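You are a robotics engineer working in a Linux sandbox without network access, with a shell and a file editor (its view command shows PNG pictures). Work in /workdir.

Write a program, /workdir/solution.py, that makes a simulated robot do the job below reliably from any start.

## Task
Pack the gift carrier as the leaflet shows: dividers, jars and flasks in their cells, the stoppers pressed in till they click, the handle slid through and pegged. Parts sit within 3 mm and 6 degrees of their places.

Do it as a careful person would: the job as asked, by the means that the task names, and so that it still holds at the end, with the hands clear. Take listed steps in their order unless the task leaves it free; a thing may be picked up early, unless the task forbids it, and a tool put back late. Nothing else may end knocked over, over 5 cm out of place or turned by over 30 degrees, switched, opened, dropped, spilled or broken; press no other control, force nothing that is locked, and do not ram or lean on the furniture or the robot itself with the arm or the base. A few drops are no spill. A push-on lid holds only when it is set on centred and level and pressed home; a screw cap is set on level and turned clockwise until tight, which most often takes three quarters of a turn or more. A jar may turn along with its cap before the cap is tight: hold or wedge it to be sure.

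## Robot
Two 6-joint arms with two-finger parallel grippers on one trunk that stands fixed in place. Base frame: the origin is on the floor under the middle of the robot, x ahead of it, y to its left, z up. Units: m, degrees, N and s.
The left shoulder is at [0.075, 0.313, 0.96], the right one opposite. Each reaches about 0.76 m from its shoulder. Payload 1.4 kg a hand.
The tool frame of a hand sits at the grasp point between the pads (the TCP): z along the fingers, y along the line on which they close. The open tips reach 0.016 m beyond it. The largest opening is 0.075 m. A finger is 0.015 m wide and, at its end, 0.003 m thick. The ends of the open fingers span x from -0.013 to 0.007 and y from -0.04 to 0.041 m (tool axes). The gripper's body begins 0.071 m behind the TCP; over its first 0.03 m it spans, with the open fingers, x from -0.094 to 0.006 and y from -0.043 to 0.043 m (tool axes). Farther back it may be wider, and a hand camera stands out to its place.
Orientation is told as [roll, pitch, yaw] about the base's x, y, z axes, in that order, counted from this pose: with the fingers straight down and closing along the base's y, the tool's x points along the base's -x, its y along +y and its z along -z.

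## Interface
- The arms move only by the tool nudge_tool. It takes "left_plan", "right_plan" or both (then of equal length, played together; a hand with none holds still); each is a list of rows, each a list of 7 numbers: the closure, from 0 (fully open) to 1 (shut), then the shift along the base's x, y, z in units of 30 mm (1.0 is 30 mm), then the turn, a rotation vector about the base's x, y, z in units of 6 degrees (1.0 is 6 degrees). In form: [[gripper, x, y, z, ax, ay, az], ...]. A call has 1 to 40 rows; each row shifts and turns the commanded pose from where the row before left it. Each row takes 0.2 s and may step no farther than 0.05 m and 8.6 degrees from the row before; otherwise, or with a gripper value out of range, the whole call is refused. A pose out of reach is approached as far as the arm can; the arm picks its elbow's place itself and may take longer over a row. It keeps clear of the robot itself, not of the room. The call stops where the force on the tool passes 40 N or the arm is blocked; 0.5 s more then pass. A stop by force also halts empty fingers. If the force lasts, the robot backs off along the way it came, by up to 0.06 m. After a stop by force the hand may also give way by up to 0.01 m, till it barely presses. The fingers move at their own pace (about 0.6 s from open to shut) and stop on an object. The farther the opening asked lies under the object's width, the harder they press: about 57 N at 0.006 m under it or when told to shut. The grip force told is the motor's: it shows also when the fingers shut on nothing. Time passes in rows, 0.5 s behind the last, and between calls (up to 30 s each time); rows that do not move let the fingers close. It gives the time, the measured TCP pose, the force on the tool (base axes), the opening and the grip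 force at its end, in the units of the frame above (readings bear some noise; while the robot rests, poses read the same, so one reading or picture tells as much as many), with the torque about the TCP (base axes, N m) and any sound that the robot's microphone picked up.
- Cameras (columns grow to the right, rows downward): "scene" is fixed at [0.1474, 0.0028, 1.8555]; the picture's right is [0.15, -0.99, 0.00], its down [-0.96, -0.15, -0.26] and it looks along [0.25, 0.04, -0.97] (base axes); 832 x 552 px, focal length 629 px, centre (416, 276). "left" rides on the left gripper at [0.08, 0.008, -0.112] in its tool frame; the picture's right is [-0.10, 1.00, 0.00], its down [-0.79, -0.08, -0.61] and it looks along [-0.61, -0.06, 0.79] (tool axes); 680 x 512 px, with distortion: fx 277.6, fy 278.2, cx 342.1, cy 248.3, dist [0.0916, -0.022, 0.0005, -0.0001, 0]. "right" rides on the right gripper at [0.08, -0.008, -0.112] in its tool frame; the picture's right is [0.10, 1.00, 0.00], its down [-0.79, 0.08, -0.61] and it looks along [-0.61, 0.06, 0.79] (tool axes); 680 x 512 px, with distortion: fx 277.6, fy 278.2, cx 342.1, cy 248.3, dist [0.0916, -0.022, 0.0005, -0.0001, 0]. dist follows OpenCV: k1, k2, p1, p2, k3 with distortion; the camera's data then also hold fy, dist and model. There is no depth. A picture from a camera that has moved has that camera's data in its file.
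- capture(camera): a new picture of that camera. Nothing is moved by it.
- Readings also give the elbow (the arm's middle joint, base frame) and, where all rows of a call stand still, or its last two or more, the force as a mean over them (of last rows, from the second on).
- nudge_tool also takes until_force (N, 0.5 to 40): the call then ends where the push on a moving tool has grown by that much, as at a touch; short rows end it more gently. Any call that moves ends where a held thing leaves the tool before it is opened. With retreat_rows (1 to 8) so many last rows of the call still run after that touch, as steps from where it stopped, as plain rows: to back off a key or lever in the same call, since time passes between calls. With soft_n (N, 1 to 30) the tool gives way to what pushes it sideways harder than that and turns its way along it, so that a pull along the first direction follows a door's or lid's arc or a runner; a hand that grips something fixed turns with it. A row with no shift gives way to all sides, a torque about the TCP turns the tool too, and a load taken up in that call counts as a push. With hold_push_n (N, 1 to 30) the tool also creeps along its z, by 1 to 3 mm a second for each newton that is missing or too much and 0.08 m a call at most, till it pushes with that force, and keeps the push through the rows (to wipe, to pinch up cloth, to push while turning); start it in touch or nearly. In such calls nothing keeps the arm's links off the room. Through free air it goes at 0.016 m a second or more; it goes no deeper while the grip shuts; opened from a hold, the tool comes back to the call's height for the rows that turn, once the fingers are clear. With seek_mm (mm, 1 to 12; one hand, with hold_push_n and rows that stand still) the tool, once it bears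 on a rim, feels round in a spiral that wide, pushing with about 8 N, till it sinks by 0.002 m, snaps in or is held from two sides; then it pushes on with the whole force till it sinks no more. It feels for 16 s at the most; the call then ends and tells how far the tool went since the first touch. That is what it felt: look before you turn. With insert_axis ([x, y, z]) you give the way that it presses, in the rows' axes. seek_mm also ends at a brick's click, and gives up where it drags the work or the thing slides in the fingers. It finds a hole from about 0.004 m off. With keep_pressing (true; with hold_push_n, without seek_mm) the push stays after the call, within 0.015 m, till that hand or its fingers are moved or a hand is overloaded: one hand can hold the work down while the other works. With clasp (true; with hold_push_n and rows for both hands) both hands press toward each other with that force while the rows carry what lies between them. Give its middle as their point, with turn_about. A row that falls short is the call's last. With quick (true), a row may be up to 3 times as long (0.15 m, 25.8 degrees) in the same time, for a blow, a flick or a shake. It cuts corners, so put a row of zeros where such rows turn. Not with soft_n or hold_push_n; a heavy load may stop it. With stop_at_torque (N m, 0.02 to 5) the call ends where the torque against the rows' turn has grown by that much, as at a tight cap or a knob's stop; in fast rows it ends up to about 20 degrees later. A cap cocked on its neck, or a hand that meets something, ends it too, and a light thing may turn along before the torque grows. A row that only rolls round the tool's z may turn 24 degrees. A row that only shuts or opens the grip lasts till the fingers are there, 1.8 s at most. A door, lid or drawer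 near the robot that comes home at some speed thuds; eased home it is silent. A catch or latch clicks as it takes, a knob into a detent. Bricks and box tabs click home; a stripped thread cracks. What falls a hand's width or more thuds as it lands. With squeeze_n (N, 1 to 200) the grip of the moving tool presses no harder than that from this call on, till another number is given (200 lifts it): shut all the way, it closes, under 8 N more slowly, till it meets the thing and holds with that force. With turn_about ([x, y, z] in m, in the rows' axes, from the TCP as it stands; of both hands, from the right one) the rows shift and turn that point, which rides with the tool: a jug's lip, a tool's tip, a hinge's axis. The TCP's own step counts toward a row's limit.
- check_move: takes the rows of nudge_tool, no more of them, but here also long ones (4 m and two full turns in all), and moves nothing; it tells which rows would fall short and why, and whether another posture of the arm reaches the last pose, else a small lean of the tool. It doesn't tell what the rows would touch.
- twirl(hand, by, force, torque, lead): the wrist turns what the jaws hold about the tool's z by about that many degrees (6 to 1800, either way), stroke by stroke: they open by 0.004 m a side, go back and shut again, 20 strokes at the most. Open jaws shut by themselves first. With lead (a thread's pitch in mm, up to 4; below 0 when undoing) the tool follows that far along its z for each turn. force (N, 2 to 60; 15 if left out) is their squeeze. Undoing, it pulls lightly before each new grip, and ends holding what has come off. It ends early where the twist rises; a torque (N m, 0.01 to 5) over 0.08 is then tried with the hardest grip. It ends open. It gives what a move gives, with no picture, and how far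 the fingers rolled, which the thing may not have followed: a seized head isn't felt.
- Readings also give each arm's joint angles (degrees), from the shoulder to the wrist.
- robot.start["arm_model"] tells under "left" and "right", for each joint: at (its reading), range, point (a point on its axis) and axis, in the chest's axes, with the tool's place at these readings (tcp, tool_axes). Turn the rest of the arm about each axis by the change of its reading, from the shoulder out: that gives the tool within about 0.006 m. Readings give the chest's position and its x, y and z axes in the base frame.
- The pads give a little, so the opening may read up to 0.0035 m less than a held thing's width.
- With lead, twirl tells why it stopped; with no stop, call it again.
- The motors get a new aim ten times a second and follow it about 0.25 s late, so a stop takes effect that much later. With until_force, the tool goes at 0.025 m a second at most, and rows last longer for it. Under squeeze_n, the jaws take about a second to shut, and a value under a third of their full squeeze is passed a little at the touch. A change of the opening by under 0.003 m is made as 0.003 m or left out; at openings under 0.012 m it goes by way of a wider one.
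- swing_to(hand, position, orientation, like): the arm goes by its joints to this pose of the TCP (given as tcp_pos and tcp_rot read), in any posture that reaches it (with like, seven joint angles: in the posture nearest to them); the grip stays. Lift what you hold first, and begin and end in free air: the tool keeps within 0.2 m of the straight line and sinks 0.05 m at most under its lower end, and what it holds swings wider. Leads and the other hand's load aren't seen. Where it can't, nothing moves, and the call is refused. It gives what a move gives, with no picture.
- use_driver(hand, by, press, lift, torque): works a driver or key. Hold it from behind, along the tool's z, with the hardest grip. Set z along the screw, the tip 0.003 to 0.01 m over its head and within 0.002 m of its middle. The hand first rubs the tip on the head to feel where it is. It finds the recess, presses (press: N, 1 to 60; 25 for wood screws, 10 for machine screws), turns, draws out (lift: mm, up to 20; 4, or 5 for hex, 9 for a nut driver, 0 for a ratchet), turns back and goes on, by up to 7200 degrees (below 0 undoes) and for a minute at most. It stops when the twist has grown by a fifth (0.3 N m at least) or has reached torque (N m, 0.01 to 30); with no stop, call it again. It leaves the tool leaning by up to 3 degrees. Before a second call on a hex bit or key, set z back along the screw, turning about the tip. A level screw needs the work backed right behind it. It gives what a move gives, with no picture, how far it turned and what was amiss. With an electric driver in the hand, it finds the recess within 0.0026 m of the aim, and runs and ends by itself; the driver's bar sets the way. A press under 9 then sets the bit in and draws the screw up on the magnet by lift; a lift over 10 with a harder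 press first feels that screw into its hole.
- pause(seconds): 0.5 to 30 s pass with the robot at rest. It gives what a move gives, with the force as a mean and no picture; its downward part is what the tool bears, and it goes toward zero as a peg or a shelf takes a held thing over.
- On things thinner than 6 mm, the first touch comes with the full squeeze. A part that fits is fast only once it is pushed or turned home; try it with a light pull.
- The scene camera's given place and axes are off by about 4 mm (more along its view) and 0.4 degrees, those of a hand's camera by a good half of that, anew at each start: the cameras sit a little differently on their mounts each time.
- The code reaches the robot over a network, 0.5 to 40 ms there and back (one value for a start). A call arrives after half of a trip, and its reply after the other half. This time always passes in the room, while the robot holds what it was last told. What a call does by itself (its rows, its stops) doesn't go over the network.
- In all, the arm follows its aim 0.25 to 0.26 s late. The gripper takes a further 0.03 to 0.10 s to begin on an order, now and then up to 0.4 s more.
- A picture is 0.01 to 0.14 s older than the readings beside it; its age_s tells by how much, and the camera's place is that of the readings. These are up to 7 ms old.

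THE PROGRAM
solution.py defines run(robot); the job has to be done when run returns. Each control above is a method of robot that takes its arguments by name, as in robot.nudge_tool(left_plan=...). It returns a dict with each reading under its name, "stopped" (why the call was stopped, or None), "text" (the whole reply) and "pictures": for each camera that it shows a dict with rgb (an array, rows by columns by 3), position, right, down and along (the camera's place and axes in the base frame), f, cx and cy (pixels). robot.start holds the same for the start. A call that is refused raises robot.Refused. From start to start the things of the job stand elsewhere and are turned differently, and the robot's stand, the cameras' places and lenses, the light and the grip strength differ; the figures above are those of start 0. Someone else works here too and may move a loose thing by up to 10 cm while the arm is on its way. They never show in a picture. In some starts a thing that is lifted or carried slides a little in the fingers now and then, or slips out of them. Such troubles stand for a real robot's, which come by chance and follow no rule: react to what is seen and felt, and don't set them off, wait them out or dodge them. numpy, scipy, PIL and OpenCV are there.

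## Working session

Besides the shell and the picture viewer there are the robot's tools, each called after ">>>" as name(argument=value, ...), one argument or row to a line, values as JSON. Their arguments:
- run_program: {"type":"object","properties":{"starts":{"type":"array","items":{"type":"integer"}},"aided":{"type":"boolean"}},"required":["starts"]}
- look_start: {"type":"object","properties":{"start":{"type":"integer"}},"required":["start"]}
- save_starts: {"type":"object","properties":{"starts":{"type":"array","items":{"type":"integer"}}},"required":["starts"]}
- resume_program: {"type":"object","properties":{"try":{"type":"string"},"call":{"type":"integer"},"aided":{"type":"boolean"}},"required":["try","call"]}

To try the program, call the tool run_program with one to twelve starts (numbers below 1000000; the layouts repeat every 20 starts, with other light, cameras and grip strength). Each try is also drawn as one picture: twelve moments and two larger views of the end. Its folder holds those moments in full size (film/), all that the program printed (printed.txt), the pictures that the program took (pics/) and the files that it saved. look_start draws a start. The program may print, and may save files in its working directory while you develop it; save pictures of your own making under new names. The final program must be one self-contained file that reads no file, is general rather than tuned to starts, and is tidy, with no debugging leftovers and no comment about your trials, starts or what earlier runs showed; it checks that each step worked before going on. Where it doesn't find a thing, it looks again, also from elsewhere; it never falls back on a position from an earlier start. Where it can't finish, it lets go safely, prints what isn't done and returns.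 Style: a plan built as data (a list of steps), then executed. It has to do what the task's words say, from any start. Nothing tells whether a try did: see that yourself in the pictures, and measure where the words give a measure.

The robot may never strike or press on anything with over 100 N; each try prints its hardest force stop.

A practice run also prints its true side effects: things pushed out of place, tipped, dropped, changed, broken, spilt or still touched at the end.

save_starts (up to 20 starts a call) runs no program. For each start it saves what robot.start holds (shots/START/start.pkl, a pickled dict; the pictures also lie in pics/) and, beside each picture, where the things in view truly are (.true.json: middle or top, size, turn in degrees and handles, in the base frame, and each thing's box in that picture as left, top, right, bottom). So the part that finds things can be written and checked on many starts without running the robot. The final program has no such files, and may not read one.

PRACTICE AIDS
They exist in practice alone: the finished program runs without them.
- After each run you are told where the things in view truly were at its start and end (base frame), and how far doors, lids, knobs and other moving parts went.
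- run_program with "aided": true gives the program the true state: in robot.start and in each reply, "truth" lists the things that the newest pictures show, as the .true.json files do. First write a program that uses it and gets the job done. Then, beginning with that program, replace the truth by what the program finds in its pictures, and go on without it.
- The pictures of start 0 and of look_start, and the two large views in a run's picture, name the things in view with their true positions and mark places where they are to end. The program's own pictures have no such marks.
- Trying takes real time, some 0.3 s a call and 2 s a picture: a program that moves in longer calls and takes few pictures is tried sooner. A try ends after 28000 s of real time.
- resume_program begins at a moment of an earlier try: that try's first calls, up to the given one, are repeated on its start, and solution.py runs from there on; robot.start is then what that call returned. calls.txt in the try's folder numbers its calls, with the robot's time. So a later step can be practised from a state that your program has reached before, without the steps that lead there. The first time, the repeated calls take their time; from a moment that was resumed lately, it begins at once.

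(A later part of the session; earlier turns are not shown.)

>>> run_program(
  starts=[99,100,101,102,103,104,105,106],
  aided=true,
)

```text
start 99: the program ran to its end; ended at 1279 s after 897 calls; force stops 0; side effects: none; picture: runs/048_start99/film.png
truly, at the start (base frame, m): gift carrier middle [0.518, -0.023, 0.846], turned -88.0 degrees; long card divider middle [0.591, -0.301, 0.798], turned -92.0 degrees; carrier handle middle [0.441, -0.295, 0.787], turned -92.0 degrees; small ajvar jar middle [0.463, 0.181, 0.818], turned -87.0 degrees; brandy flask middle [0.549, 0.379, 0.827], turned -81.0 degrees; small plum butter jar middle [0.439, 0.387, 0.818], turned 21.0 degrees; brandy flask middle [0.558, 0.274, 0.827], turned -87.0 degrees; small apricot jar middle [0.477, 0.276, 0.818], turned -89.0 degrees; brandy flask middle [0.544, 0.153, 0.827], turned -55.0 degrees; short card divider middle [0.541, -0.299, 0.798], turned -92.0 degrees; handle peg middle [0.399, -0.366, 0.777], turned 110.0 degrees; short card divider middle [0.493, -0.297, 0.798], turned -92.0 degrees; handle peg middle [0.555, -0.4, 0.777], turned -147.0 degrees; flask stopper middle [0.351, 0.193, 0.784], turned 89.0 degrees; flask stopper middle [0.395, 0.312, 0.784], turned 158.0 degrees; flask stopper middle [0.61, 0.401, 0.773], turned -141.0 degrees
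truly, at the end (base frame, m): gift carrier middle [0.405, -0.016, 0.846], turned -91.0 degrees; long card divider middle [0.405, -0.015, 0.794], turned -91.0 degrees; carrier handle middle [0.442, -0.295, 0.787], turned -92.0 degrees; small ajvar jar middle [0.374, 0.05, 0.814], turned 171.0 degrees; brandy flask middle [0.437, -0.016, 0.823], turned -136.0 degrees; small plum butter jar middle [0.374, -0.016, 0.814], turned -22.0 degrees; brandy flask middle [0.439, 0.048, 0.823], turned -141.0 degrees; small apricot jar middle [0.372, -0.079, 0.814], turned -144.0 degrees; brandy flask middle [0.437, -0.081, 0.823], turned -146.0 degrees; short card divider middle [0.404, -0.048, 0.794], turned 179.0 degrees; handle peg middle [0.4, -0.366, 0.777], turned 110.0 degrees; short card divider middle [0.406, 0.017, 0.794], turned 179.0 degrees; handle peg middle [0.556, -0.401, 0.777], turned -147.0 degrees; flask stopper middle [0.437, -0.081, 0.883], turned 10.0 degrees; flask stopper middle [0.437, -0.016, 0.883], turned 116.0 degrees; flask stopper middle [0.439, 0.048, 0.883], turned 172.0 degrees
3@241 refit mine 1.6 -0.4 0.0 | true 2.4 -1.3 -0.0 tilt 0
3@270 refit mine -2.3 -0.3 -0.0 | true -1.6 -0.4 -0.0 tilt 0
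4@368 refit mine -0.4 -1.7 -0.2 | true 0.3 -0.5 -0.0 tilt 0
8@561 the stopper is not where it was best_fit<gauge<check
8@590 the stopper is not where it was best_fit<gauge<check
10@737 refit mine -2.5 -1.3 0.2 | true -3.5 -0.6 0.5 tilt 0
4@833 refit mine -0.6 1.9 -0.5 | true -0.7 1.5 -0.0 tilt 0
11@861 refit mine -2.2 0.6 0.8 | true -1.5 0.6 0.5 tilt 0
undone [12, 13, 14] calls 897 real 1208

start 100: the program ran to its end; ended at 1377 s after 999 calls; force stops 0; side effects: none; picture: runs/048_start100/film.png
truly, at the start (base frame, m): gift carrier middle [0.505, 0.102, 0.846], turned -93.0 degrees; long card divider middle [0.604, -0.207, 0.798], turned -86.0 degrees; carrier handle middle [0.461, -0.183, 0.787], turned -93.0 degrees; small ajvar jar middle [0.466, 0.275, 0.818], turned -90.0 degrees; brandy flask middle [0.566, 0.451, 0.827], turned -90.0 degrees; small plum butter jar middle [0.485, 0.453, 0.818], turned 119.0 degrees; brandy flask middle [0.566, 0.363, 0.827], turned -90.0 degrees; small apricot jar middle [0.484, 0.356, 0.818], turned -145.0 degrees; brandy flask middle [0.566, 0.275, 0.827], turned -90.0 degrees; short card divider middle [0.554, -0.21, 0.798], turned -86.0 degrees; handle peg middle [0.367, -0.162, 0.777], turned -9.0 degrees; short card divider middle [0.506, -0.213, 0.798], turned -86.0 degrees; handle peg middle [0.397, -0.326, 0.777], turned 11.0 degrees; flask stopper middle [0.417, 0.427, 0.783], turned 91.0 degrees; flask stopper middle [0.408, 0.307, 0.784], turned 47.0 degrees; flask stopper middle [0.358, 0.252, 0.784], turned 91.0 degrees
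truly, at the end (base frame, m): gift carrier middle [0.41, 0.083, 0.846], turned -89.0 degrees; long card divider middle [0.41, 0.083, 0.794], turned -89.0 degrees; carrier handle middle [0.409, 0.084, 0.909], turned -89.0 degrees; small ajvar jar middle [0.375, 0.146, 0.814], turned 153.0 degrees; brandy flask middle [0.441, 0.148, 0.823], turned 49.0 degrees; small plum butter jar middle [0.376, 0.082, 0.814], turned 68.0 degrees; brandy flask middle [0.441, 0.084, 0.823], turned -131.0 degrees; small apricot jar middle [0.38, 0.017, 0.814], turned 141.0 degrees; brandy flask middle [0.443, 0.017, 0.823], turned 157.0 degrees; short card divider middle [0.41, 0.051, 0.794], turned -179.0 degrees; handle peg middle [0.407, 0.2, 0.914], turned -150.0 degrees; short card divider middle [0.409, 0.115, 0.794], turned -179.0 degrees; handle peg middle [0.411, -0.032, 0.914], turned -130.0 degrees; flask stopper middle [0.441, 0.148, 0.883], turned 13.0 degrees; flask stopper middle [0.441, 0.084, 0.883], turned 17.0 degrees; flask stopper middle [0.443, 0.017, 0.883], turned -9.0 degrees
11@610 lifting the apricot jar: row 6 (left hand): the held thing  fetch
11@711 refit mine -1.8 -1.0 0.3 | true -1.7 -0.6 0.5 tilt 0
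9@752 refit mine 1.6 -1.1 -0.0 | true 1.3 -1.4 0.5 tilt 0
4@786 refit mine 1.8 1.0 -0.5 | true 1.5 -0.5 -0.0 tilt 0
true 0.5 1.0 0.8 1.2 1.7 0.9 1.3 1.6 0.9 2.5 1.7 2.0 1.4 2.1 1.0
undone [] calls 999 real 1294

start 101: the program ran to its end; ended at 1595 s after 1121 calls; force stops 0; side effects: none; picture: runs/048_start101/film.png
truly, at the start (base frame, m): gift carrier middle [0.493, 0.04, 0.846], turned -101.0 degrees; long card divider middle [0.601, -0.252, 0.798], turned -85.0 degrees; carrier handle middle [0.452, -0.265, 0.787], turned -85.0 degrees; small ajvar jar middle [0.468, 0.232, 0.818], turned -90.0 degrees; brandy flask middle [0.568, 0.408, 0.827], turned -90.0 degrees; small plum butter jar middle [0.473, 0.453, 0.818], turned -126.0 degrees; brandy flask middle [0.568, 0.32, 0.827], turned -90.0 degrees; small apricot jar middle [0.468, 0.32, 0.818], turned -90.0 degrees; brandy flask middle [0.568, 0.232, 0.827], turned -90.0 degrees; short card divider middle [0.552, -0.256, 0.798], turned -85.0 degrees; handle peg middle [0.389, -0.235, 0.792], turned -85.0 degrees; short card divider middle [0.504, -0.26, 0.798], turned -85.0 degrees; handle peg middle [0.425, -0.321, 0.777], turned 19.0 degrees; flask stopper middle [0.351, 0.448, 0.783], turned 162.0 degrees; flask stopper middle [0.407, 0.274, 0.784], turned -5.0 degrees; flask stopper middle [0.358, 0.128, 0.773], turned -71.0 degrees
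truly, at the end (base frame, m): gift carrier middle [0.42, -0.004, 0.846], turned -86.0 degrees; long card divider middle [0.42, -0.004, 0.794], turned -86.0 degrees; carrier handle middle [0.419, -0.005, 0.909], turned -86.0 degrees; small ajvar jar middle [0.383, 0.057, 0.814], turned 171.0 degrees; brandy flask middle [0.456, -0.069, 0.823], turned 159.0 degrees; small plum butter jar middle [0.387, -0.006, 0.814], turned -178.0 degrees; brandy flask middle [0.453, -0.003, 0.823], turned -123.0 degrees; small apricot jar middle [0.392, -0.071, 0.814], turned -144.0 degrees; brandy flask middle [0.448, 0.063, 0.823], turned -116.0 degrees; short card divider middle [0.422, -0.037, 0.794], turned -176.0 degrees; handle peg middle [0.413, 0.112, 0.914], turned -2.0 degrees; short card divider middle [0.417, 0.028, 0.794], turned -176.0 degrees; handle peg middle [0.427, -0.12, 0.914], turned -160.0 degrees; flask stopper middle [0.456, -0.069, 0.883], turned 74.0 degrees; flask stopper middle [0.453, -0.003, 0.883], turned -43.0 degrees; flask stopper middle [0.448, 0.063, 0.883], turned -13.0 degrees
4@464 refit mine 2.1 -0.2 -0.2 | true 3.1 -0.6 -0.0 tilt 0
10@677 refit mine -3.7 -1.1 0.5 | true -2.4 -0.4 0.5 tilt 0
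11@724 the left arm was stopped on its way: row 4 (left hand): the travel<hover<__init__
11@841 refit mine -3.3 -1.3 0.3 | true -3.3 -1.9 0.5 tilt 0
13@963 lifting the peg: row 6 (right hand): the held thing left th fetch
true 0.5 1.2 0.8 2.1 1.0 0.5 2.1 1.1 0.5 2.0 0.8 0.7 1.4 0.3 0.3
undone [] calls 1121 real 1570

start 102: the program ran to its end; ended at 1367 s after 1014 calls; force stops 0; side effects: none; picture: runs/048_start102/film.png
truly, at the start (base frame, m): gift carrier middle [0.406, 0.036, 0.846], turned -66.0 degrees; long card divider middle [0.554, -0.296, 0.798], turned -96.0 degrees; carrier handle middle [0.405, -0.279, 0.787], turned -96.0 degrees; small ajvar jar middle [0.411, 0.211, 0.818], turned 5.0 degrees; brandy flask middle [0.551, 0.53, 0.787], turned -178.0 degrees; small plum butter jar middle [0.418, 0.408, 0.818], turned -90.0 degrees; brandy flask middle [0.516, 0.356, 0.827], turned 144.0 degrees; small apricot jar middle [0.406, 0.321, 0.818], turned 0.0 degrees; brandy flask middle [0.507, 0.209, 0.827], turned 99.0 degrees; short card divider middle [0.505, -0.29, 0.798], turned -96.0 degrees; handle peg middle [0.319, -0.388, 0.777], turned 177.0 degrees; short card divider middle [0.457, -0.285, 0.798], turned -96.0 degrees; handle peg middle [0.475, -0.38, 0.777], turned 53.0 degrees; flask stopper middle [0.36, 0.421, 0.784], turned 15.0 degrees; flask stopper middle [0.284, 0.369, 0.772], turned 70.0 degrees; flask stopper middle [0.482, 0.425, 0.783], turned -141.0 degrees
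truly, at the end (base frame, m): gift carrier middle [0.368, 0.002, 0.846], turned -89.0 degrees; long card divider middle [0.369, 0.002, 0.794], turned -89.0 degrees; carrier handle middle [0.368, 0.002, 0.909], turned -89.0 degrees; small ajvar jar middle [0.335, 0.066, 0.814], turned -96.0 degrees; brandy flask middle [0.401, 0.069, 0.823], turned 140.0 degrees; brandy flask middle [0.401, 0.002, 0.823], turned 91.0 degrees; small apricot jar middle [0.337, -0.062, 0.814], turned -52.0 degrees; brandy flask middle [0.402, -0.063, 0.823], turned -2.0 degrees; short card divider middle [0.369, -0.03, 0.794], turned -179.0 degrees; handle peg middle [0.367, 0.118, 0.914], turned -47.0 degrees; short card divider middle [0.368, 0.035, 0.794], turned -179.0 degrees; handle peg middle [0.37, -0.114, 0.914], turned -180.0 degrees; flask stopper middle [0.402, -0.063, 0.883], turned -53.0 degrees; flask stopper middle [0.401, 0.002, 0.883], turned 144.0 degrees; flask stopper middle [0.401, 0.069, 0.883], turned 166.0 degrees; preserves board middle [0.433, 0.32, 0.771], turned -90.0 degrees
7@510 refit mine 0.3 -0.5 1.2 | true -0.4 -0.5 1.1 tilt 0
11@742 refit mine -1.7 0.5 0.3 | true -2.6 1.4 0.5 tilt 0
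11@775 refit mine -1.6 -1.1 -0.2 | true -2.7 -0.6 0.5 tilt 0
12@979 refit mine -2.1 -0.3 -0.8 | true -2.0 0.0 -1.0 tilt 0
true 1.1 1.0 0.8 0.6 0.7 2.3 0.7 0.8 2.3 1.0 0.8 1.8 0.2 1.3 0.3
undone [] calls 1014 real 1330

start 103: the program ran to its end; ended at 1269 s after 916 calls; force stops 0; side effects: none; picture: runs/048_start103/film.png
truly, at the start (base frame, m): gift carrier middle [0.345, 0.007, 0.846], turned -72.0 degrees; long card divider middle [0.494, -0.303, 0.798], turned -95.0 degrees; carrier handle middle [0.323, -0.315, 0.787], turned 85.0 degrees; small ajvar jar middle [0.398, 0.225, 0.818], turned -179.0 degrees; brandy flask middle [0.531, 0.479, 0.822], turned 93.0 degrees; small plum butter jar middle [0.368, 0.408, 0.818], turned -90.0 degrees; brandy flask middle [0.443, 0.375, 0.827], turned -16.0 degrees; small apricot jar middle [0.368, 0.32, 0.818], turned -90.0 degrees; brandy flask middle [0.468, 0.232, 0.827], turned -90.0 degrees; short card divider middle [0.444, -0.299, 0.798], turned -95.0 degrees; handle peg middle [0.45, -0.408, 0.777], turned -111.0 degrees; short card divider middle [0.396, -0.294, 0.798], turned -95.0 degrees; handle peg middle [0.391, -0.392, 0.777], turned -51.0 degrees; flask stopper middle [0.307, 0.406, 0.784], turned 166.0 degrees; flask stopper middle [0.25, 0.327, 0.783], turned -143.0 degrees; flask stopper middle [0.239, 0.206, 0.773], turned 99.0 degrees
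truly, at the end (base frame, m): gift carrier middle [0.358, 0.003, 0.846], turned -87.0 degrees; carrier handle middle [0.358, 0.003, 0.909], turned 93.0 degrees; small ajvar jar middle [0.322, 0.066, 0.814], turned 82.0 degrees; brandy flask middle [0.388, 0.07, 0.823], turned 41.0 degrees; small plum butter jar middle [0.325, 0.003, 0.814], turned -142.0 degrees; brandy flask middle [0.392, -0.059, 0.823], turned -136.0 degrees; small apricot jar middle [0.328, -0.061, 0.814], turned -141.0 degrees; brandy flask middle [0.391, 0.005, 0.823], turned -117.0 degrees; short card divider middle [0.36, -0.029, 0.794], turned -177.0 degrees; handle peg middle [0.365, -0.113, 0.914], turned -167.0 degrees; short card divider middle [0.356, 0.036, 0.794], turned -177.0 degrees; handle peg middle [0.351, 0.119, 0.914], turned -153.0 degrees; flask stopper middle [0.388, 0.07, 0.883], turned -89.0 degrees; flask stopper middle [0.391, 0.005, 0.883], turned -135.0 degrees; preserves board middle [0.383, 0.32, 0.771], turned -90.0 degrees; divider board middle [0.386, -0.293, 0.778], turned -95.0 degrees
11@611 refit mine -1.1 -1.2 0.4 | true -0.8 -0.9 0.5 tilt 0
11@640 refit mine -2.5 -2.3 -0.4 | true -3.9 -2.8 0.5 tilt 0
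3@674 refit mine 1.7 0.9 -0.5 | true 1.7 0.0 -0.0 tilt 0
11@708 refit mine -2.1 -0.6 -0.8 | true -1.8 -0.9 0.5 tilt 0
11@736 refit mine -1.2 -1.8 -0.7 | true -1.8 -1.9 0.5 tilt 0
true 0.5 0.9 0.9 2.1 0.8 0.8 2.0 0.8 0.8 0.9 1.7 2.6 0.2 1.9 1.9
undone [11] calls 916 real 1222

start 104: the program ran to its end; ended at 1132 s after 821 calls; force stops 0; side effects: none; picture: runs/048_start104/film.png
truly, at the start (base frame, m): gift carrier middle [0.443, 0.048, 0.846], turned -117.0 degrees; long card divider middle [0.551, -0.27, 0.798], turned -91.0 degrees; carrier handle middle [0.401, -0.267, 0.787], turned -91.0 degrees; small ajvar jar middle [0.436, 0.239, 0.818], turned 12.0 degrees; brandy flask middle [0.51, 0.419, 0.827], turned -89.0 degrees; small plum butter jar middle [0.415, 0.446, 0.818], turned -58.0 degrees; brandy flask middle [0.512, 0.331, 0.827], turned -89.0 degrees; small apricot jar middle [0.412, 0.329, 0.818], turned -89.0 degrees; brandy flask middle [0.514, 0.244, 0.827], turned -89.0 degrees; short card divider middle [0.501, -0.269, 0.798], turned -91.0 degrees; handle peg middle [0.369, -0.313, 0.777], turned 179.0 degrees; short card divider middle [0.453, -0.268, 0.798], turned -91.0 degrees; handle peg middle [0.375, -0.454, 0.767], turned -89.0 degrees; flask stopper middle [0.294, 0.422, 0.783], turned -157.0 degrees; flask stopper middle [0.302, 0.376, 0.784], turned 0.0 degrees; flask stopper middle [0.296, 0.24, 0.783], turned -113.0 degrees
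truly, at the end (base frame, m): gift carrier middle [0.364, 0.016, 0.846], turned -92.0 degrees; long card divider middle [0.365, 0.016, 0.794], turned -92.0 degrees; carrier handle middle [0.365, 0.015, 0.909], turned -92.0 degrees; small ajvar jar middle [0.334, 0.081, 0.814], turned -104.0 degrees; brandy flask middle [0.394, -0.05, 0.823], turned 156.0 degrees; small plum butter jar middle [0.332, 0.018, 0.814], turned -114.0 degrees; brandy flask middle [0.397, 0.014, 0.823], turned -133.0 degrees; small apricot jar middle [0.329, -0.046, 0.814], turned -143.0 degrees; brandy flask middle [0.399, 0.078, 0.823], turned -144.0 degrees; short card divider middle [0.364, -0.016, 0.794], turned 178.0 degrees; handle peg middle [0.369, 0.131, 0.914], turned 116.0 degrees; short card divider middle [0.366, 0.049, 0.794], turned 178.0 degrees; handle peg middle [0.36, -0.1, 0.914], turned -147.0 degrees; flask stopper middle [0.394, -0.05, 0.883], turned 77.0 degrees; flask stopper middle [0.399, 0.078, 0.883], turned -44.0 degrees; flask stopper middle [0.397, 0.014, 0.883], turned -144.0 degrees
11@609 refit mine -1.8 0.8 0.3 | true -1.9 -0.3 0.5 tilt 0
13@748 refit mine -0.7 -2.1 -0.4 | true 0.9 -0.0 -1.0 tilt 0
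true 1.1 1.2 1.2 0.5 1.0 1.9 0.5 1.1 2.0 1.1 1.3 2.2 1.4 1.7 0.4
undone [] calls 821 real 1132

start 105: the program ran to its end; ended at 1288 s after 952 calls; force stops 0; side effects: none; picture: runs/048_start105/film.png
truly, at the start (base frame, m): gift carrier middle [0.491, -0.052, 0.846], turned -102.0 degrees; long card divider middle [0.604, -0.368, 0.798], turned -96.0 degrees; carrier handle middle [0.453, -0.414, 0.786], turned 88.0 degrees; small ajvar jar middle [0.468, 0.132, 0.818], turned -90.0 degrees; brandy flask middle [0.552, 0.324, 0.827], turned 42.0 degrees; small plum butter jar middle [0.468, 0.308, 0.818], turned -90.0 degrees; brandy flask middle [0.568, 0.22, 0.827], turned -90.0 degrees; small apricot jar middle [0.468, 0.22, 0.818], turned -90.0 degrees; brandy flask middle [0.568, 0.132, 0.827], turned -90.0 degrees; short card divider middle [0.554, -0.362, 0.798], turned -96.0 degrees; handle peg middle [0.392, -0.462, 0.777], turned 30.0 degrees; short card divider middle [0.507, -0.357, 0.798], turned -96.0 degrees; handle peg middle [0.537, -0.448, 0.777], turned -8.0 degrees; flask stopper middle [0.36, 0.283, 0.784], turned -137.0 degrees; flask stopper middle [0.354, 0.195, 0.783], turned 89.0 degrees; flask stopper middle [0.364, 0.089, 0.783], turned 174.0 degrees
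truly, at the end (base frame, m): gift carrier middle [0.41, -0.06, 0.846], turned -91.0 degrees; long card divider middle [0.409, -0.06, 0.794], turned 89.0 degrees; carrier handle middle [0.41, -0.06, 0.909], turned 89.0 degrees; small ajvar jar middle [0.377, 0.005, 0.814], turned 179.0 degrees; brandy flask middle [0.442, -0.125, 0.823], turned -61.0 degrees; small plum butter jar middle [0.378, -0.059, 0.814], turned -121.0 degrees; brandy flask middle [0.442, 0.004, 0.823], turned -121.0 degrees; small apricot jar middle [0.377, -0.124, 0.814], turned -133.0 degrees; brandy flask middle [0.444, -0.06, 0.823], turned -121.0 degrees; short card divider middle [0.409, -0.092, 0.794], turned -1.0 degrees; handle peg middle [0.412, 0.056, 0.914], turned -171.0 degrees; short card divider middle [0.41, -0.027, 0.794], turned -1.0 degrees; handle peg middle [0.409, -0.176, 0.914], turned -167.0 degrees; flask stopper middle [0.444, -0.06, 0.883], turned -180.0 degrees; flask stopper middle [0.442, -0.125, 0.883], turned 23.0 degrees; flask stopper middle [0.442, 0.004, 0.883], turned -135.0 degrees
3@273 refit mine -1.3 1.3 -0.1 | true -1.7 1.6 -0.0 tilt 0
5@399 refit mine -1.4 0.9 -0.3 | true -1.7 1.3 -0.0 tilt 0
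12@878 refit mine -1.8 0.0 -0.5 | true -2.0 -0.0 -1.0 tilt 0
true 1.1 0.8 0.9 0.6 1.6 1.4 0.5 1.6 1.4 1.4 1.0 0.9 0.2 0.6 0.5
undone [] calls 952 real 1251

start 106: the program ran to its end; ended at 1561 s after 1097 calls; force stops 0; side effects: none; picture: runs/048_start106/film.png
truly, at the start (base frame, m): gift carrier middle [0.426, 0.081, 0.846], turned -76.0 degrees; long card divider middle [0.547, -0.198, 0.798], turned -88.0 degrees; carrier handle middle [0.397, -0.202, 0.787], turned -88.0 degrees; small ajvar jar middle [0.436, 0.267, 0.818], turned 15.0 degrees; brandy flask middle [0.521, 0.59, 0.787], turned 2.0 degrees; small plum butter jar middle [0.428, 0.573, 0.788], turned 2.0 degrees; brandy flask middle [0.518, 0.37, 0.827], turned -90.0 degrees; small apricot jar middle [0.418, 0.37, 0.818], turned -90.0 degrees; brandy flask middle [0.518, 0.282, 0.827], turned -90.0 degrees; short card divider middle [0.497, -0.199, 0.798], turned -88.0 degrees; handle peg middle [0.364, -0.295, 0.777], turned -108.0 degrees; short card divider middle [0.449, -0.201, 0.798], turned -88.0 degrees; handle peg middle [0.334, -0.319, 0.777], turned 17.0 degrees; flask stopper middle [0.362, 0.447, 0.783], turned -125.0 degrees; flask stopper middle [0.333, 0.37, 0.784], turned -90.0 degrees; flask stopper middle [0.333, 0.187, 0.773], turned -60.0 degrees
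truly, at the end (base frame, m): gift carrier middle [0.376, 0.06, 0.846], turned -89.0 degrees; long card divider middle [0.377, 0.06, 0.794], turned -89.0 degrees; carrier handle middle [0.376, 0.06, 0.909], turned -89.0 degrees; small ajvar jar middle [0.343, 0.124, 0.814], turned -98.0 degrees; brandy flask middle [0.407, 0.126, 0.823], turned -31.0 degrees; small plum butter jar middle [0.343, 0.06, 0.814], turned 136.0 degrees; brandy flask middle [0.409, 0.06, 0.823], turned -130.0 degrees; small apricot jar middle [0.345, -0.005, 0.814], turned -154.0 degrees; brandy flask middle [0.412, -0.003, 0.823], turned 170.0 degrees; short card divider middle [0.377, 0.028, 0.794], turned -179.0 degrees; handle peg middle [0.379, -0.056, 0.914], turned -136.0 degrees; short card divider middle [0.375, 0.093, 0.794], turned -179.0 degrees; handle peg middle [0.374, 0.177, 0.914], turned 175.0 degrees; flask stopper middle [0.409, 0.06, 0.883], turned -152.0 degrees; flask stopper middle [0.412, -0.003, 0.883], turned 128.0 degrees; flask stopper middle [0.407, 0.126, 0.883], turned 52.0 degrees
5@347 the left hand is held up creep<put_down<fetch
8@556 the stopper lies otherwise than it did pick<take<fetch
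8@561 the stopper lies otherwise than it did pick<take<fetch
8@566 the stopper is not where it was best_fit<locate<pick<take<fetch
10@837 refit mine -1.7 -0.2 0.0 | true -1.7 -0.5 0.5 tilt 0
12@997 refit mine -1.5 0.6 -1.2 | true -1.0 0.0 -1.0 tilt 0
true 1.1 0.7 0.7 2.2 0.9 0.3 2.1 1.0 0.3 1.3 1.2 1.1 0.2 1.5 0.2
undone [] calls 1097 real 1578
```

```bash
cd /workdir; wc -l src/*; cat src/m_skill.py
```

```text
   109 src/a_base.py
   118 src/b_chain.py
    54 src/c_view.py
   165 src/d_shape.py
   253 src/e_parts.py
    99 src/f_fit.py
   163 src/g_calib.py
   254 src/h_arm.py
   102 src/i_rig.py
   252 src/j_find.py
   230 src/k_plan.py
    67 src/l_sight.py
   310 src/m_skill.py
   255 src/n_job.py
  2431 total
# ---------------------------------------------------------------- handling things

LEAD_IN = 24 * MM


def strides(start, end, longest):
    """Distances from start down to end, in strides that grow shorter towards the end."""
    marks, stride = [end], 4 * MM
    while marks[-1] + 1.3 * stride < start:
        marks.append(marks[-1] + stride)
        stride = min(stride + (len(marks) > 3) * 3 * MM, longest)
    return marks[::-1]


def pick(rig, arm, thing, grip, hold):
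    """Looks at a thing from close by and takes hold of it; a card's edges are felt for on the ground and held lightly."""
    kind, width = thing.kind, thing.kind.widths[grip]
    edgewise = kind.tint is CARD and width > 10 * MM
    on_thing = inverse(thing.T) @ hold.T @ kind.grips[grip]
    before, near = thing.T, backed(thing.T @ on_thing, BACK_OFF)
    views = look_aside(rig, arm, thing, near)
    arm.travel(arm.chain.solve(near), min(width + 2 * hold.play, OPEN))
    locate(rig, thing, views + [rig.look(arm.side)], lift=3 if rig.holder else 0.7)
    if norm(step_to(before @ on_thing, thing.T @ on_thing) / np.repeat([20 * MM, 15 * DEG], 3)) > 1:
        raise NoWay(f"the {kind.name} lies otherwise than it did")
    arm.refuge = arm.T
    arm.creep([backed(thing.T @ on_thing, distance * MM) for distance in (43, 33, 24, 16, 9, 4)])
    try:
        arm.creep([backed(thing.T @ on_thing, distance * MM) for distance in (0, -3)[:1 + edgewise]])
    except Blocked:
        arm.relax()
    arm.squeeze = LIGHT_SQUEEZE if edgewise else FULL_SQUEEZE
    arm.open_to(0)
    if not arm.grasps(width):
        arm.open_to(min(width + 2 * hold.play, OPEN))
        raise Lost(f"the fingers missed the {kind.name}")
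    thing.T = thing.T @ on_thing @ inverse(kind.grips[grip])
    arm.held, arm.failures = thing, 0
    arm.grip = arm.seat = inverse(kind.grips[grip])
    thing.step = thing.host = None


def take(rig, thing, way_out, goal):
    """Takes hold of a thing for the first leg of its way to a goal; gives the arm and where that leg ends."""
    arm, grip, hold, stand = first_leg(rig, thing, way_out, goal)
    alike = norm(step_to(thing.kind.grips, thing.kind.grips[grip]) / np.repeat([20 * MM, 30 * DEG], 3))
    rig.park(rig.other(arm))
    try:
        pick(rig, arm, thing, grip, hold)
    except Trouble:
        thing.handicap[list(SIDES).index(arm.side)] += 2 * np.exp(-alike ** 2)
        raise
    return arm, stand


def let_go(arm, play):
    arm.held, arm.refuge, arm.squeeze = None, None, FULL_SQUEEZE
    arm.open_to(min(arm.opening + 2 * play + 1 * MM, OPEN))
    arm.line(backed(arm.goal, BACK_OFF), rest=2)


def best_hold(rig, arm, stand):
    for daring in (0, 3 * MM):
        hold = holds(rig, arm, arm.held, stand, inverse(arm.grip)[None], np.array([arm.opening]), daring)[0]
        if np.isfinite(hold.cost):
            break
    return hold


def hover(rig, arm, stand):
    hold = best_hold(rig, arm, stand)
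    if not np.isfinite(hold.cost):
        raise NoWay(f"the {arm.held.kind.name} cannot be set down as it lies in the hand")
    tool = stand.lift(hold.T, arm.side) @ hold.T @ inverse(arm.grip)
    if stand.has_on_its_way(arm.held):
        expect(arm.line(tool, rest=2), f"raising the {arm.held.kind.name}")
    else:
        arm.travel(arm.chain.solve(tool))
    arm.refuge = arm.T
    return hold


def put_down(rig, arm, stand):
    thing = arm.held
    hold = hover(rig, arm, stand)
    with contextlib.suppress(Lost):
        gauge(rig, arm, [rig.look(arm.side)])
    tool, middle = hold.T @ inverse(arm.grip), carry(arm.grip, thing.kind.middle[None])[0]
    try:
        arm.creep([moved(tool, height * MM * EZ) for height in (24, 15, 8, 3)], middle)
        arm.creep([moved(tool, -1 * MM * EZ)], middle, 1 * MM, 0)
    except Blocked:
        arm.relax()
        if (arm.T - tool)[2, 3] > 8 * MM * (1 + arm.failures):
            rig.table.bad_spots.append(thing.middle)
            raise
    let_go(arm, hold.play)
    rig.table.put(thing, hold.T)
    locate(rig, thing, [rig.look(arm.side), *look_aside(rig, arm, thing, arm.T)])


def set_aside(rig, arm):
    """Puts the held thing down wherever that is easiest."""
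    rig.park(rig.other(arm))
    stands = [(toll + best_hold(rig, arm, stand).cost, stand) for stand, toll in stopovers(rig, arm.held)]
    if not stands:
        raise NoWay(f"there is no room for the {arm.held.kind.name}")
    put_down(rig, arm, min(stands, key=lambda each: each[0])[1])


def fetch(rig, thing, way_out, goal):
    """Takes a thing in a grip in which it can be brought to its goal, putting it down on the way if need be."""
    for _ in range(4):
        arm, stand = take(rig, thing, way_out, goal)
        arm.refuge = moved(arm.goal, way_out)
        expect(arm.relax() or arm.line(arm.refuge), f"lifting the {thing.kind.name}")
        if stand is goal:
            return arm
        put_down(rig, arm, stand)
    raise NoWay(f"no good grip on the {thing.kind.name}")


def hand_over(rig, giver, goal):
    """Passes a card on to the other hand, for the one that holds it cannot bring it to its goal."""
    thing, taker = giver.held, rig.other(giver)
    q, grip, twin = meeting(rig, giver, goal)
    giver.travel(q)
    pick(rig, taker, thing, grip, Hold(thing.T @ twin, 9 * MM, 0))
    let_go(giver, 9 * MM)
    rig.park(giver)
    return taker


def watch(rig, arm, focus, ahead):
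    """Has the other hand's camera look at some points, from beyond the poses `ahead` of the busy arm."""
    watcher = rig.other(arm)
    busy = sum((arm.solids(q) for q in arm.chain.solve(ahead) if np.isfinite(q).all()), arm.solids(arm.q))
    busy = sum((arm.held.kind.shape.solids.at(tool @ arm.grip) for tool in ahead[:-1]), busy)
    screens = rig.table.screens(arm.held) + arm.solids(arm.chain.solve(ahead[0]))
    watcher.travel(vantage(rig, watcher, focus, ahead[0][:3, 1], rig.surroundings() + busy, screens), OPEN)


class Insertion:
    """Brings a held thing from the far end of a stand's way to its seat; distances are counted back from there."""

    def __init__(self, rig, arm, step, stand):
        self.rig, self.arm, self.step, self.thing = rig, arm, step, arm.held
        self.hold, self.swing, self.grip = hover(rig, arm, stand), stand.swing, arm.grip
        kind, R = step.kind, stand.T[:3, :3].T @ self.hold.T[:3, :3]
        self.twin, self.out = pose(R, kind.middle - R @ kind.middle), rig.table.carrier.T[:3, :3] @ unit(step.way)
        self.short, self.at = (self.hold.T @ inverse(self.twin) - stand.T)[:3, 3] @ self.out, norm(stand.way)
        self.bias = np.zeros(3)
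        depth = kind.skin @ self.hold.T[:3, :3].T @ self.out
        self.front, self.tip = kind.skin[depth < depth.min() + 25 * MM], kind.skin[depth < depth.min() + 1 * MM].mean(axis=0)

    def place(self, distance):
        return moved(self.step.place(self.rig.table) @ self.twin, self.out * distance + self.bias)

    def tool(self, distance):
        return self.place(distance) @ inverse(self.arm.grip)

    @property
    def point(self):
        """The thing's tip in the tool's frame."""
        return carry(self.arm.grip, self.tip[None])[0]

    def offset(self):
        """How far the thing's tip is from its seat along the way, and how far it is off the way."""
        miss = (carry(self.thing.T, self.tip[None]) - carry(self.place(0), self.tip[None]))[0]
        return miss @ self.out, norm(np.cross(miss, self.out))

    def advance(self, end, give=0.0):
        """Steers by the thing's tip; a bar is steered by where it passes the first window, and turned about that."""
        for distance in strides(self.at, end, 14 * MM):
            inside = self.step.narrows[0] - distance
            if self.thing.shape is HANDLE and inside > 0:
                self.arm.creep([self.tool(distance)], self.point + inside * self.out @ self.tool(0)[:3, :3], 0.5 * MM, 0.5)
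            else:
                self.arm.creep([self.tool(distance)], self.point, give, 0 if give else 0.3)
        self.at = end

    def watch(self):
        ahead = np.array([self.tool(self.at), self.tool((self.at + self.short) / 2), self.tool(self.short),
                          backed(self.tool(self.short), BACK_OFF)])
        with contextlib.suppress(NoWay):
            watch(self.rig, self.arm, carry(self.place(self.at - 10 * MM), self.front), ahead)

    def look(self, shift=0.7):
        """Views from both hands, in which the carrier and the host are measured. A bar is also seen from above."""
        rig, arm = self.rig, self.arm
        views = [rig.look(name) for name in [arm.side, rig.other(arm).side] + ["scene"] * (self.thing.shape is HANDLE)]
        anchor(rig, views)
        if self.step.on:
            locate(rig, self.step.host(rig.table), views, shift, 0.3, 0.2)
        return views

    def check(self):
        gauge(self.rig, self.arm, self.look())
        if angle_between(self.grip[:3, 2], self.arm.grip[:3, 2]) > 9 * DEG:
            raise NoWay(f"the {self.step.kind.name} has swung in the hand")

    def swing_in(self):
        hinge = pose(p=self.place(self.at)[:3, 3])
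        turns = [hinge @ pose(turn(EZ * angle * DEG * SIDES[self.arm.side])) @ inverse(hinge) for angle in (23, 16, 11, 7, 3, 0)]
        self.arm.creep([each @ self.tool(self.at) for each in turns], self.point)
        self.check()

    def pass_through(self, narrow):
        """Stops just before a narrow place, and goes on if the tip is in line with it.

        Else it draws back and tries anew, in the end also a little to each side.
        """
        bar, across = self.thing.shape is HANDLE, self.rig.table.carrier.T[:3, 1]
        for a, b in ((0, 0), (0, 0), (1, 0), (-1, 0), (0, 1), (0, -1)):
            self.bias = 2 * MM * (a * np.cross(self.out, across) + b * across)
            try:
                self.advance(max(narrow + 3 * MM, -0.7 * MM))
                if bar:
                    self.check()
                if self.offset()[1] < self.step.within:
                    self.advance(max(narrow - 7 * MM, self.short - 1 * MM), 1 * MM)
                    if self.offset()[0] < max(narrow - 3 * MM, self.short + 5 * MM):
                        return
                    self.arm.relax()
            except Blocked:
                self.arm.relax()
            self.at = narrow + LEAD_IN
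            expect(self.arm.line(self.tool(self.at), rest=2), f"drawing back the {self.step.kind.name}")
            if not bar:
                self.check()
        raise Blocked(f"the {self.step.kind.name} does not go in")

    def lower(self):
        """Sets the thing down; a vessel is raised and set down anew till it lands in the middle of its cell."""
        for left in range(6, 0, -1):
            along, aside = self.offset()
            if abs(along - self.short) > 1.3 * MM:
                self.advance(self.short - 0.7 * MM, 1 * MM)
            elif self.thing.kind.filled and aside > 0.9 * MM and left > 1:
                self.arm.line(self.tool(9 * MM), rest=0)
                self.arm.creep([self.tool(height * MM) for height in (5.5, 2.5, -0.5)], self.point)

    def draw_along(self):
        """Lowers a peg, which takes the handle along to its middle, for that slides at the lightest touch."""
        table, axis = self.rig.table, self.rig.table.carrier.T[:3, 0]
        handle = self.step.host(table)
        table.put(handle, moved(handle.T, -axis * (axis @ (handle.middle - table.carrier.middle))))
        self.advance(self.short - 0.7 * MM, 0.2 * MM)

    def lodge(self):
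        self.advance(1.5 * MM, 1 * MM)

    def release(self):
        let_go(self.arm, self.hold.play)
        self.rig.table.put(self.thing, self.place(0))

    def press(self):
        """Pushes with the shut fingertips on the thing's top, so that what it sits in can rock but is not dragged."""
        rig, arm, tool = self.rig, self.arm, self.tool(0)
        edge = np.array([0.5 - np.clip(60 * tool[2, 0], -5.5, 5.5), 0, 15.5]) * MM
        point = carry(arm.grip @ inverse(arm.seat), edge[None])[0]
        home = moved(tool, (carry(self.place(0), 2 * self.thing.kind.middle[None]) - carry(tool, point[None]))[0])
        arm.refuge = arm.T
        arm.open_to(0)
        arm.line(moved(home, 27 * MM * self.out))
        with contextlib.suppress(Blocked):
            arm.creep([moved(home, height * MM * self.out) for height in (20, 14, 9, 5)], point)
        arm.press(moved(home, 1 * MM * self.out), point, -self.out)
        self.thing.clicked = rig.snapped
        arm.line(moved(home, 20 * MM * self.out), arm.refuge, rest=2)

    def inspect(self):
        rig, thing = self.rig, self.thing
        if thing.clicked:
            self.step.claim(rig.table, thing)
        views = self.look(1.5)
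        if not thing.clicked:
            locate(rig, thing, views, 1.5, 3, 1)
            self.step.claim(rig.table, thing)

    def centre(self):
        self.advance(0.5 * MM, 1 * MM)
        self.arm.send([], rest=3)
        self.check()
        for _ in range(6):
            if abs(self.offset()[0]) > 0.7 * MM:
                self.arm.lead = self.arm.lead - np.r_[0.7 * self.offset()[0] * self.out, 0, 0, 0]
                self.arm.line(self.tool(0), rest=2)

    def perform(self):
        rig, step = self.rig, self.step
        rig.snapped = False
        self.watch()
        self.check()
        if self.swing:
            self.swing_in()
        for narrow in [narrow for narrow in step.narrows if narrow + LEAD_IN < self.at + 1 * MM]:
            if self.at > narrow + LEAD_IN + 1 * MM:
                self.advance(narrow + LEAD_IN, 1 * MM)
                if step.kind.shape is HANDLE:
                    self.watch()
                self.check()
            self.pass_through(narrow)
            self.bias = np.zeros(3)
        for action in step.ending:
            action(self)
        self.inspect()
        rig.park(rig.other(self.arm))
```

```bash
cd /workdir; cat src/n_job.py
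```

```text
# ---------------------------------------------------------------- the steps of the job

class Survey:
    """Looks over the table, and finds anew whatever is not where it was."""

    name, attempts = "finding the parts", 14

    def done(self, rig):
        return rig.surveyed and rig.table.carrier

    def ready(self, rig):
        return True

    def perform(self, rig):
        views = rig.tour()
        if rig.table is None:
            rig.calibrate(views)
        else:
            rig.table.follow_boards(views)
        table = rig.table
        kinds = [KINDS["carrier"]] if rig.holder else KINDS.values()
        for thing in [thing for thing in table.things if thing.kind in kinds and not thing.step]:
            with contextlib.suppress(Lost):
                score = locate(rig, thing, best_views(thing.kind, thing.T, views, table.screens(thing), 8))
                if score > thing.kind.sure - 0.04 or thing is table.carrier:
                    continue
            table.lose(thing)
        for kind in kinds:
            steps = [step for step in PACKING if step.kind is kind and step.host(table) and not step.part(table)]
            table.search(kind, views, [step.place(table) for step in steps if table.lost], 4 + 8 * min(rig.tried[self], 3))
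            for step, thing in itertools.product(steps, table.of(kind)):
                if norm(thing.T[:3, 3] - step.place(table)[:3, 3]) < 12 * MM:
                    step.claim(table, thing)
        rig.surveyed = rig.tried[self] > 2 or all(len(table.of(kind)) == CONTENTS.get(kind.name, 1) for kind in kinds)


class DrawNear:
    """Slides the carrier to where both arms reach it well."""

    name, attempts = "drawing the carrier near", 3

    def done(self, rig):
        table = rig.table
        return table and table.carrier and norm(table.carrier.T[:2, 3] - table.berth) < 25 * MM

    def ready(self, rig):
        return rig.table and rig.table.carrier and not rig.holder

    def perform(self, rig):
        table, carrier = rig.table, rig.table.carrier
        carrier.T = carrier.twin_near(pose(turn(-90 * DEG * EZ)))
        berth = berth_for_carrier(rig, carrier)
        if berth is not None:
            arm, _ = take(rig, carrier, 1 * MM * EZ, Stand(berth, 1 * MM * EZ))
            try:
                expect(arm.line(berth @ inverse(carrier.twin_near(berth)) @ arm.goal, pace=8 * MM, rest=2), "sliding the carrier")
            finally:
                let_go(arm, 5 * MM)
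                carrier.T = carrier.twin_near(berth)
                table.put(carrier, pose(turn(EZ * heading(carrier.T[:3, 0])), np.r_[carrier.T[:2, 3], TABLE]))
            locate(rig, carrier, [rig.look(arm.side), rig.look("scene")], 3, 0.1, 0.02)
        table.berth = carrier.T[:2, 3]


class Review:
    """Measures the packed vessels once more, for they can be nudged while their neighbours go in.

    Whatever is amiss by then gets another chance, before the handle bars the way.
    """

    name, attempts = "checking the vessels", 4

    def done(self, rig):
        return rig.reviewed

    def ready(self, rig):
        return rig.table and rig.table.carrier and not rig.holder

    def perform(self, rig):
        table, views = rig.table, []
        vessels = [thing for thing in table.things if thing.step and thing.kind.filled]
        tops = carry(table.carrier.T, np.array([(x, y, 110) for x in (-65, 0, 65) for y in (-32, 32)]) * MM)
        for side, arm in rig.arms.items():
            arm.travel(vantage(rig, arm, tops, unit([-0.5, 0.6 * SIDES[side], 1]), rig.obstacles(arm), table.screens(*vessels)), OPEN)
            views.append(rig.look(side))
            rig.park(arm)
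        anchor(rig, views)
        for thing in vessels:
            locate(rig, thing, views, 1.5, 0.4, 0.3)
        rig.reviewed = True
        for step in PACKING:
            rig.tried[step] = min(rig.tried[step], step.attempts - 2)


SET_DOWN = Insertion.lower, Insertion.release
PRESS_HOME = Insertion.lodge, Insertion.release, Insertion.press
CENTRE = Insertion.centre, Insertion.release
PIN = Insertion.draw_along, Insertion.lower, Insertion.release


class Pack:
    """Packs one part. Its `seat` and its `way` out are given in the carrier's frame, in millimetres.

    Before the `narrows`, which lie at these distances from the seat, it has to be `within` so much of its line.
    It sits `on` the part of an earlier step, or else in the carrier itself. `ending` is what brings it home.
    It is put in anew if it is then seen more than `near` from its seat, or later on a little more.
    """

    attempts = 9

    def __init__(self, name, seat, way, narrows, ending=SET_DOWN, within=1.5, near=1.6, yaw=0, on=None, short=(), swing=0):
        self.name, self.kind = f"the {name} at {seat[0]:g} mm from the carrier's middle", KINDS[name]
        self.seat, self.way = pose(turn(EZ * yaw * DEG), np.array(seat) * MM), np.array(way) * MM
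        self.narrows, self.within, self.near = [each * MM for each in narrows], within * MM, near * MM
        self.ending, self.on, self.short, self.swing = ending, on, short, swing

    def part(self, table):
        return next((thing for thing in table.things if thing.step is self), None)

    def host(self, table):
        return self.on.part(table) if self.on else table.carrier

    def place(self, table):
        """Where the part has to end."""
        if not self.on:
            return table.carrier.T @ self.seat
        return self.host(table).twin_near(self.on.place(table)) @ inverse(self.on.seat) @ self.seat

    def claim(self, table, thing):
        """Notes that a thing is in. A stopper that has clicked is one with its flask."""
        thing.step, thing.host = self, self.host(table)
        if thing.clicked:
            thing.T, thing.host.shape = self.place(table), STOPPERED_FLASK

    def miss(self, table):
        """How far the part is from its seat. It cannot lie below that, and the handle can only be off along its way."""
        miss = self.part(table).middle - carry(self.place(table), self.kind.middle[None])[0]
        miss[2] -= np.clip(miss[2], -3 * MM, 0)
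        return abs(miss @ table.carrier.T[:3, 0]) if self.ending is CENTRE and norm(miss) < 5 * MM else norm(miss)

    def done(self, rig):
        thing = rig.table and self.part(rig.table)
        if not thing or self.ending is PRESS_HOME or not self.host(rig.table):
            return thing and thing.clicked
        place = self.place(rig.table)
        lean = angle_between(thing.twin_near(place)[:3, 2], place[:3, 2])
        return thing.settled and self.miss(rig.table) < self.near + max(0.3, 0.2 * thing.refits) * MM and lean < 5 * DEG

    def ready(self, rig):
        thing = rig.table and self.part(rig.table)
        return rig.table and self.host(rig.table) and not (thing and thing.refits > 3)

    def perform(self, rig):
        table, arm, R = rig.table, rig.holder, rig.table.carrier.T[:3, :3]
        thing, stand = self.part(table), Stand(self.place(table), R @ self.way, short=self.short, swing=self.swing)
        if arm and (thing or arm.held.kind is not self.kind):
            set_aside(rig, arm)
        elif arm and self.kind.tint is not CARD and (arm.failures % 4 == 3 or not np.isfinite(best_hold(rig, arm, stand).cost)):
            with contextlib.suppress(NoWay):
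                set_aside(rig, arm)
        if thing:
            thing.refits += 1
            back = 0.5 * MM if self.ending is CENTRE else self.narrows[-1] + LEAD_IN
            stand = Stand(self.place(table), R @ unit(self.way) * back, short=self.short)
            arm = fetch(rig, thing, stand.way, stand)
        else:
            arm = rig.holder or fetch(rig, self.next_part(table), 40 * MM * EZ, stand)
        if self.kind.tint is CARD and not np.isfinite(best_hold(rig, arm, stand).cost):
            arm = hand_over(rig, arm, stand)
        thing = arm.held
        rig.reviewed &= not self.kind.filled
        Insertion(rig, arm, self, stand).perform()
        thing.settled = self.miss(table) < self.near + 0.15 * MM * thing.refits

    def next_part(self, table):
        loose = [thing for thing in table.of(self.kind) if not thing.step]
        if not loose:
            raise Lost(f"no {self.kind.name} is in sight")
        return min(loose, key=lambda thing: thing.T[0, 3] + 0.1 * (thing.T[2, 2] < 0.9) + 0.1 * thing.handicap.max() + 0.3 * thing.shunned)


FLASKS = [Pack("flask", (x, 32.5, 5.5), (0, 0, 80), [56, -4]) for x in (65, 0, -65)]
BAR = Pack("handle", (0, 0, 141), (262, 0, 0), [238, 38], CENTRE, within=2.0, near=1.4)
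PLAN = [
    Survey(),
    DrawNear(),
    Pack("long divider", (0, 0, 5.5), (0, 0, 68), [44], near=2.4, short=(15, 28), swing=32),
    *[Pack("short divider", (x, 0, 5.5), (0, 0, 80), [56, 44], within=1.2, near=2.4, yaw=90, short=(12,)) for x in (-32.5, 32.5)],
    *FLASKS,
    *[Pack("stopper", (x, 32.5, 109.4), (0, 0, 35), [11], PRESS_HOME, within=1.0, on=flask) for x, flask in zip((65, 0, -65), FLASKS)],
    *[Pack(name, (x, -32.5, 5.5), (0, 0, 80), [56, -4]) for name, x in (("ajvar jar", -65), ("plum butter jar", 0), ("apricot jar", 65))],
    Review(),
    BAR,
    *[Pack("peg", (x, 0, 135), (0, 0, 48), [24], PIN, within=1.0, near=2.0, on=BAR, short=(7, 13)) for x in (-116, 116)]]
PACKING = [step for step in PLAN if isinstance(step, Pack)]


# ---------------------------------------------------------------- working through the plan

SETBACKS = Trouble, ValueError, LookupError  # The last two are raised by sums on pictures that show too little.


def recover(rig, trouble):
    """Gets both hands clear after something has gone wrong."""
    print(f"Trying again: {trouble}")
    rig.surveyed &= isinstance(trouble, NoWay) or bool(rig.holder and isinstance(trouble, Blocked))
    for arm in sorted(rig.arms.values(), key=lambda arm: bool(arm.held or arm.refuge is not None)):
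        with contextlib.suppress(*SETBACKS, rig.robot.Refused):
            if arm.held:
                arm.failures += 1
                arm.open_to(0)
                if "left the tool" in str(trouble) or arm.opening < 1 * MM:
                    rig.table.lose(arm.held)
                    arm.held, rig.surveyed = None, False
            if arm.refuge is not None:
                arm.relax()
                arm.line(arm.refuge)
            if arm.held and arm.held.kind is BAR.kind and norm((arm.held.T - BAR.place(rig.table))[:2, 3]) < 12 * MM:
                let_go(arm, 7 * MM)
                rig.surveyed = False
            if not arm.held:
                rig.park(arm)


def next_step(rig):
    return next((step for step in PLAN if rig.tried[step] < step.attempts and not step.done(rig) and step.ready(rig)), None)


def attempt(rig, step):
    rig.tried[step] += 1
    try:
        step.perform(rig)
    except (*SETBACKS, rig.robot.Refused) as trouble:
        recover(rig, trouble)


def withdraw(rig):
    """Sets down what is still held and takes the hands clear."""
    for arm in sorted(rig.arms.values(), key=lambda arm: not arm.held):
        for _ in range(3):
            try:
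                if arm.held:
                    set_aside(rig, arm)
                rig.park(arm)
            except (*SETBACKS, rig.robot.Refused) as trouble:
                recover(rig, trouble)


def run(robot):
    rig = Rig(robot)
    while step := next_step(rig):
        attempt(rig, step)
    withdraw(rig)
    undone = [step.name for step in PACKING if not step.done(rig)]
    print("Not done: " + "; ".join(undone) if undone else "The carrier is packed.")
```

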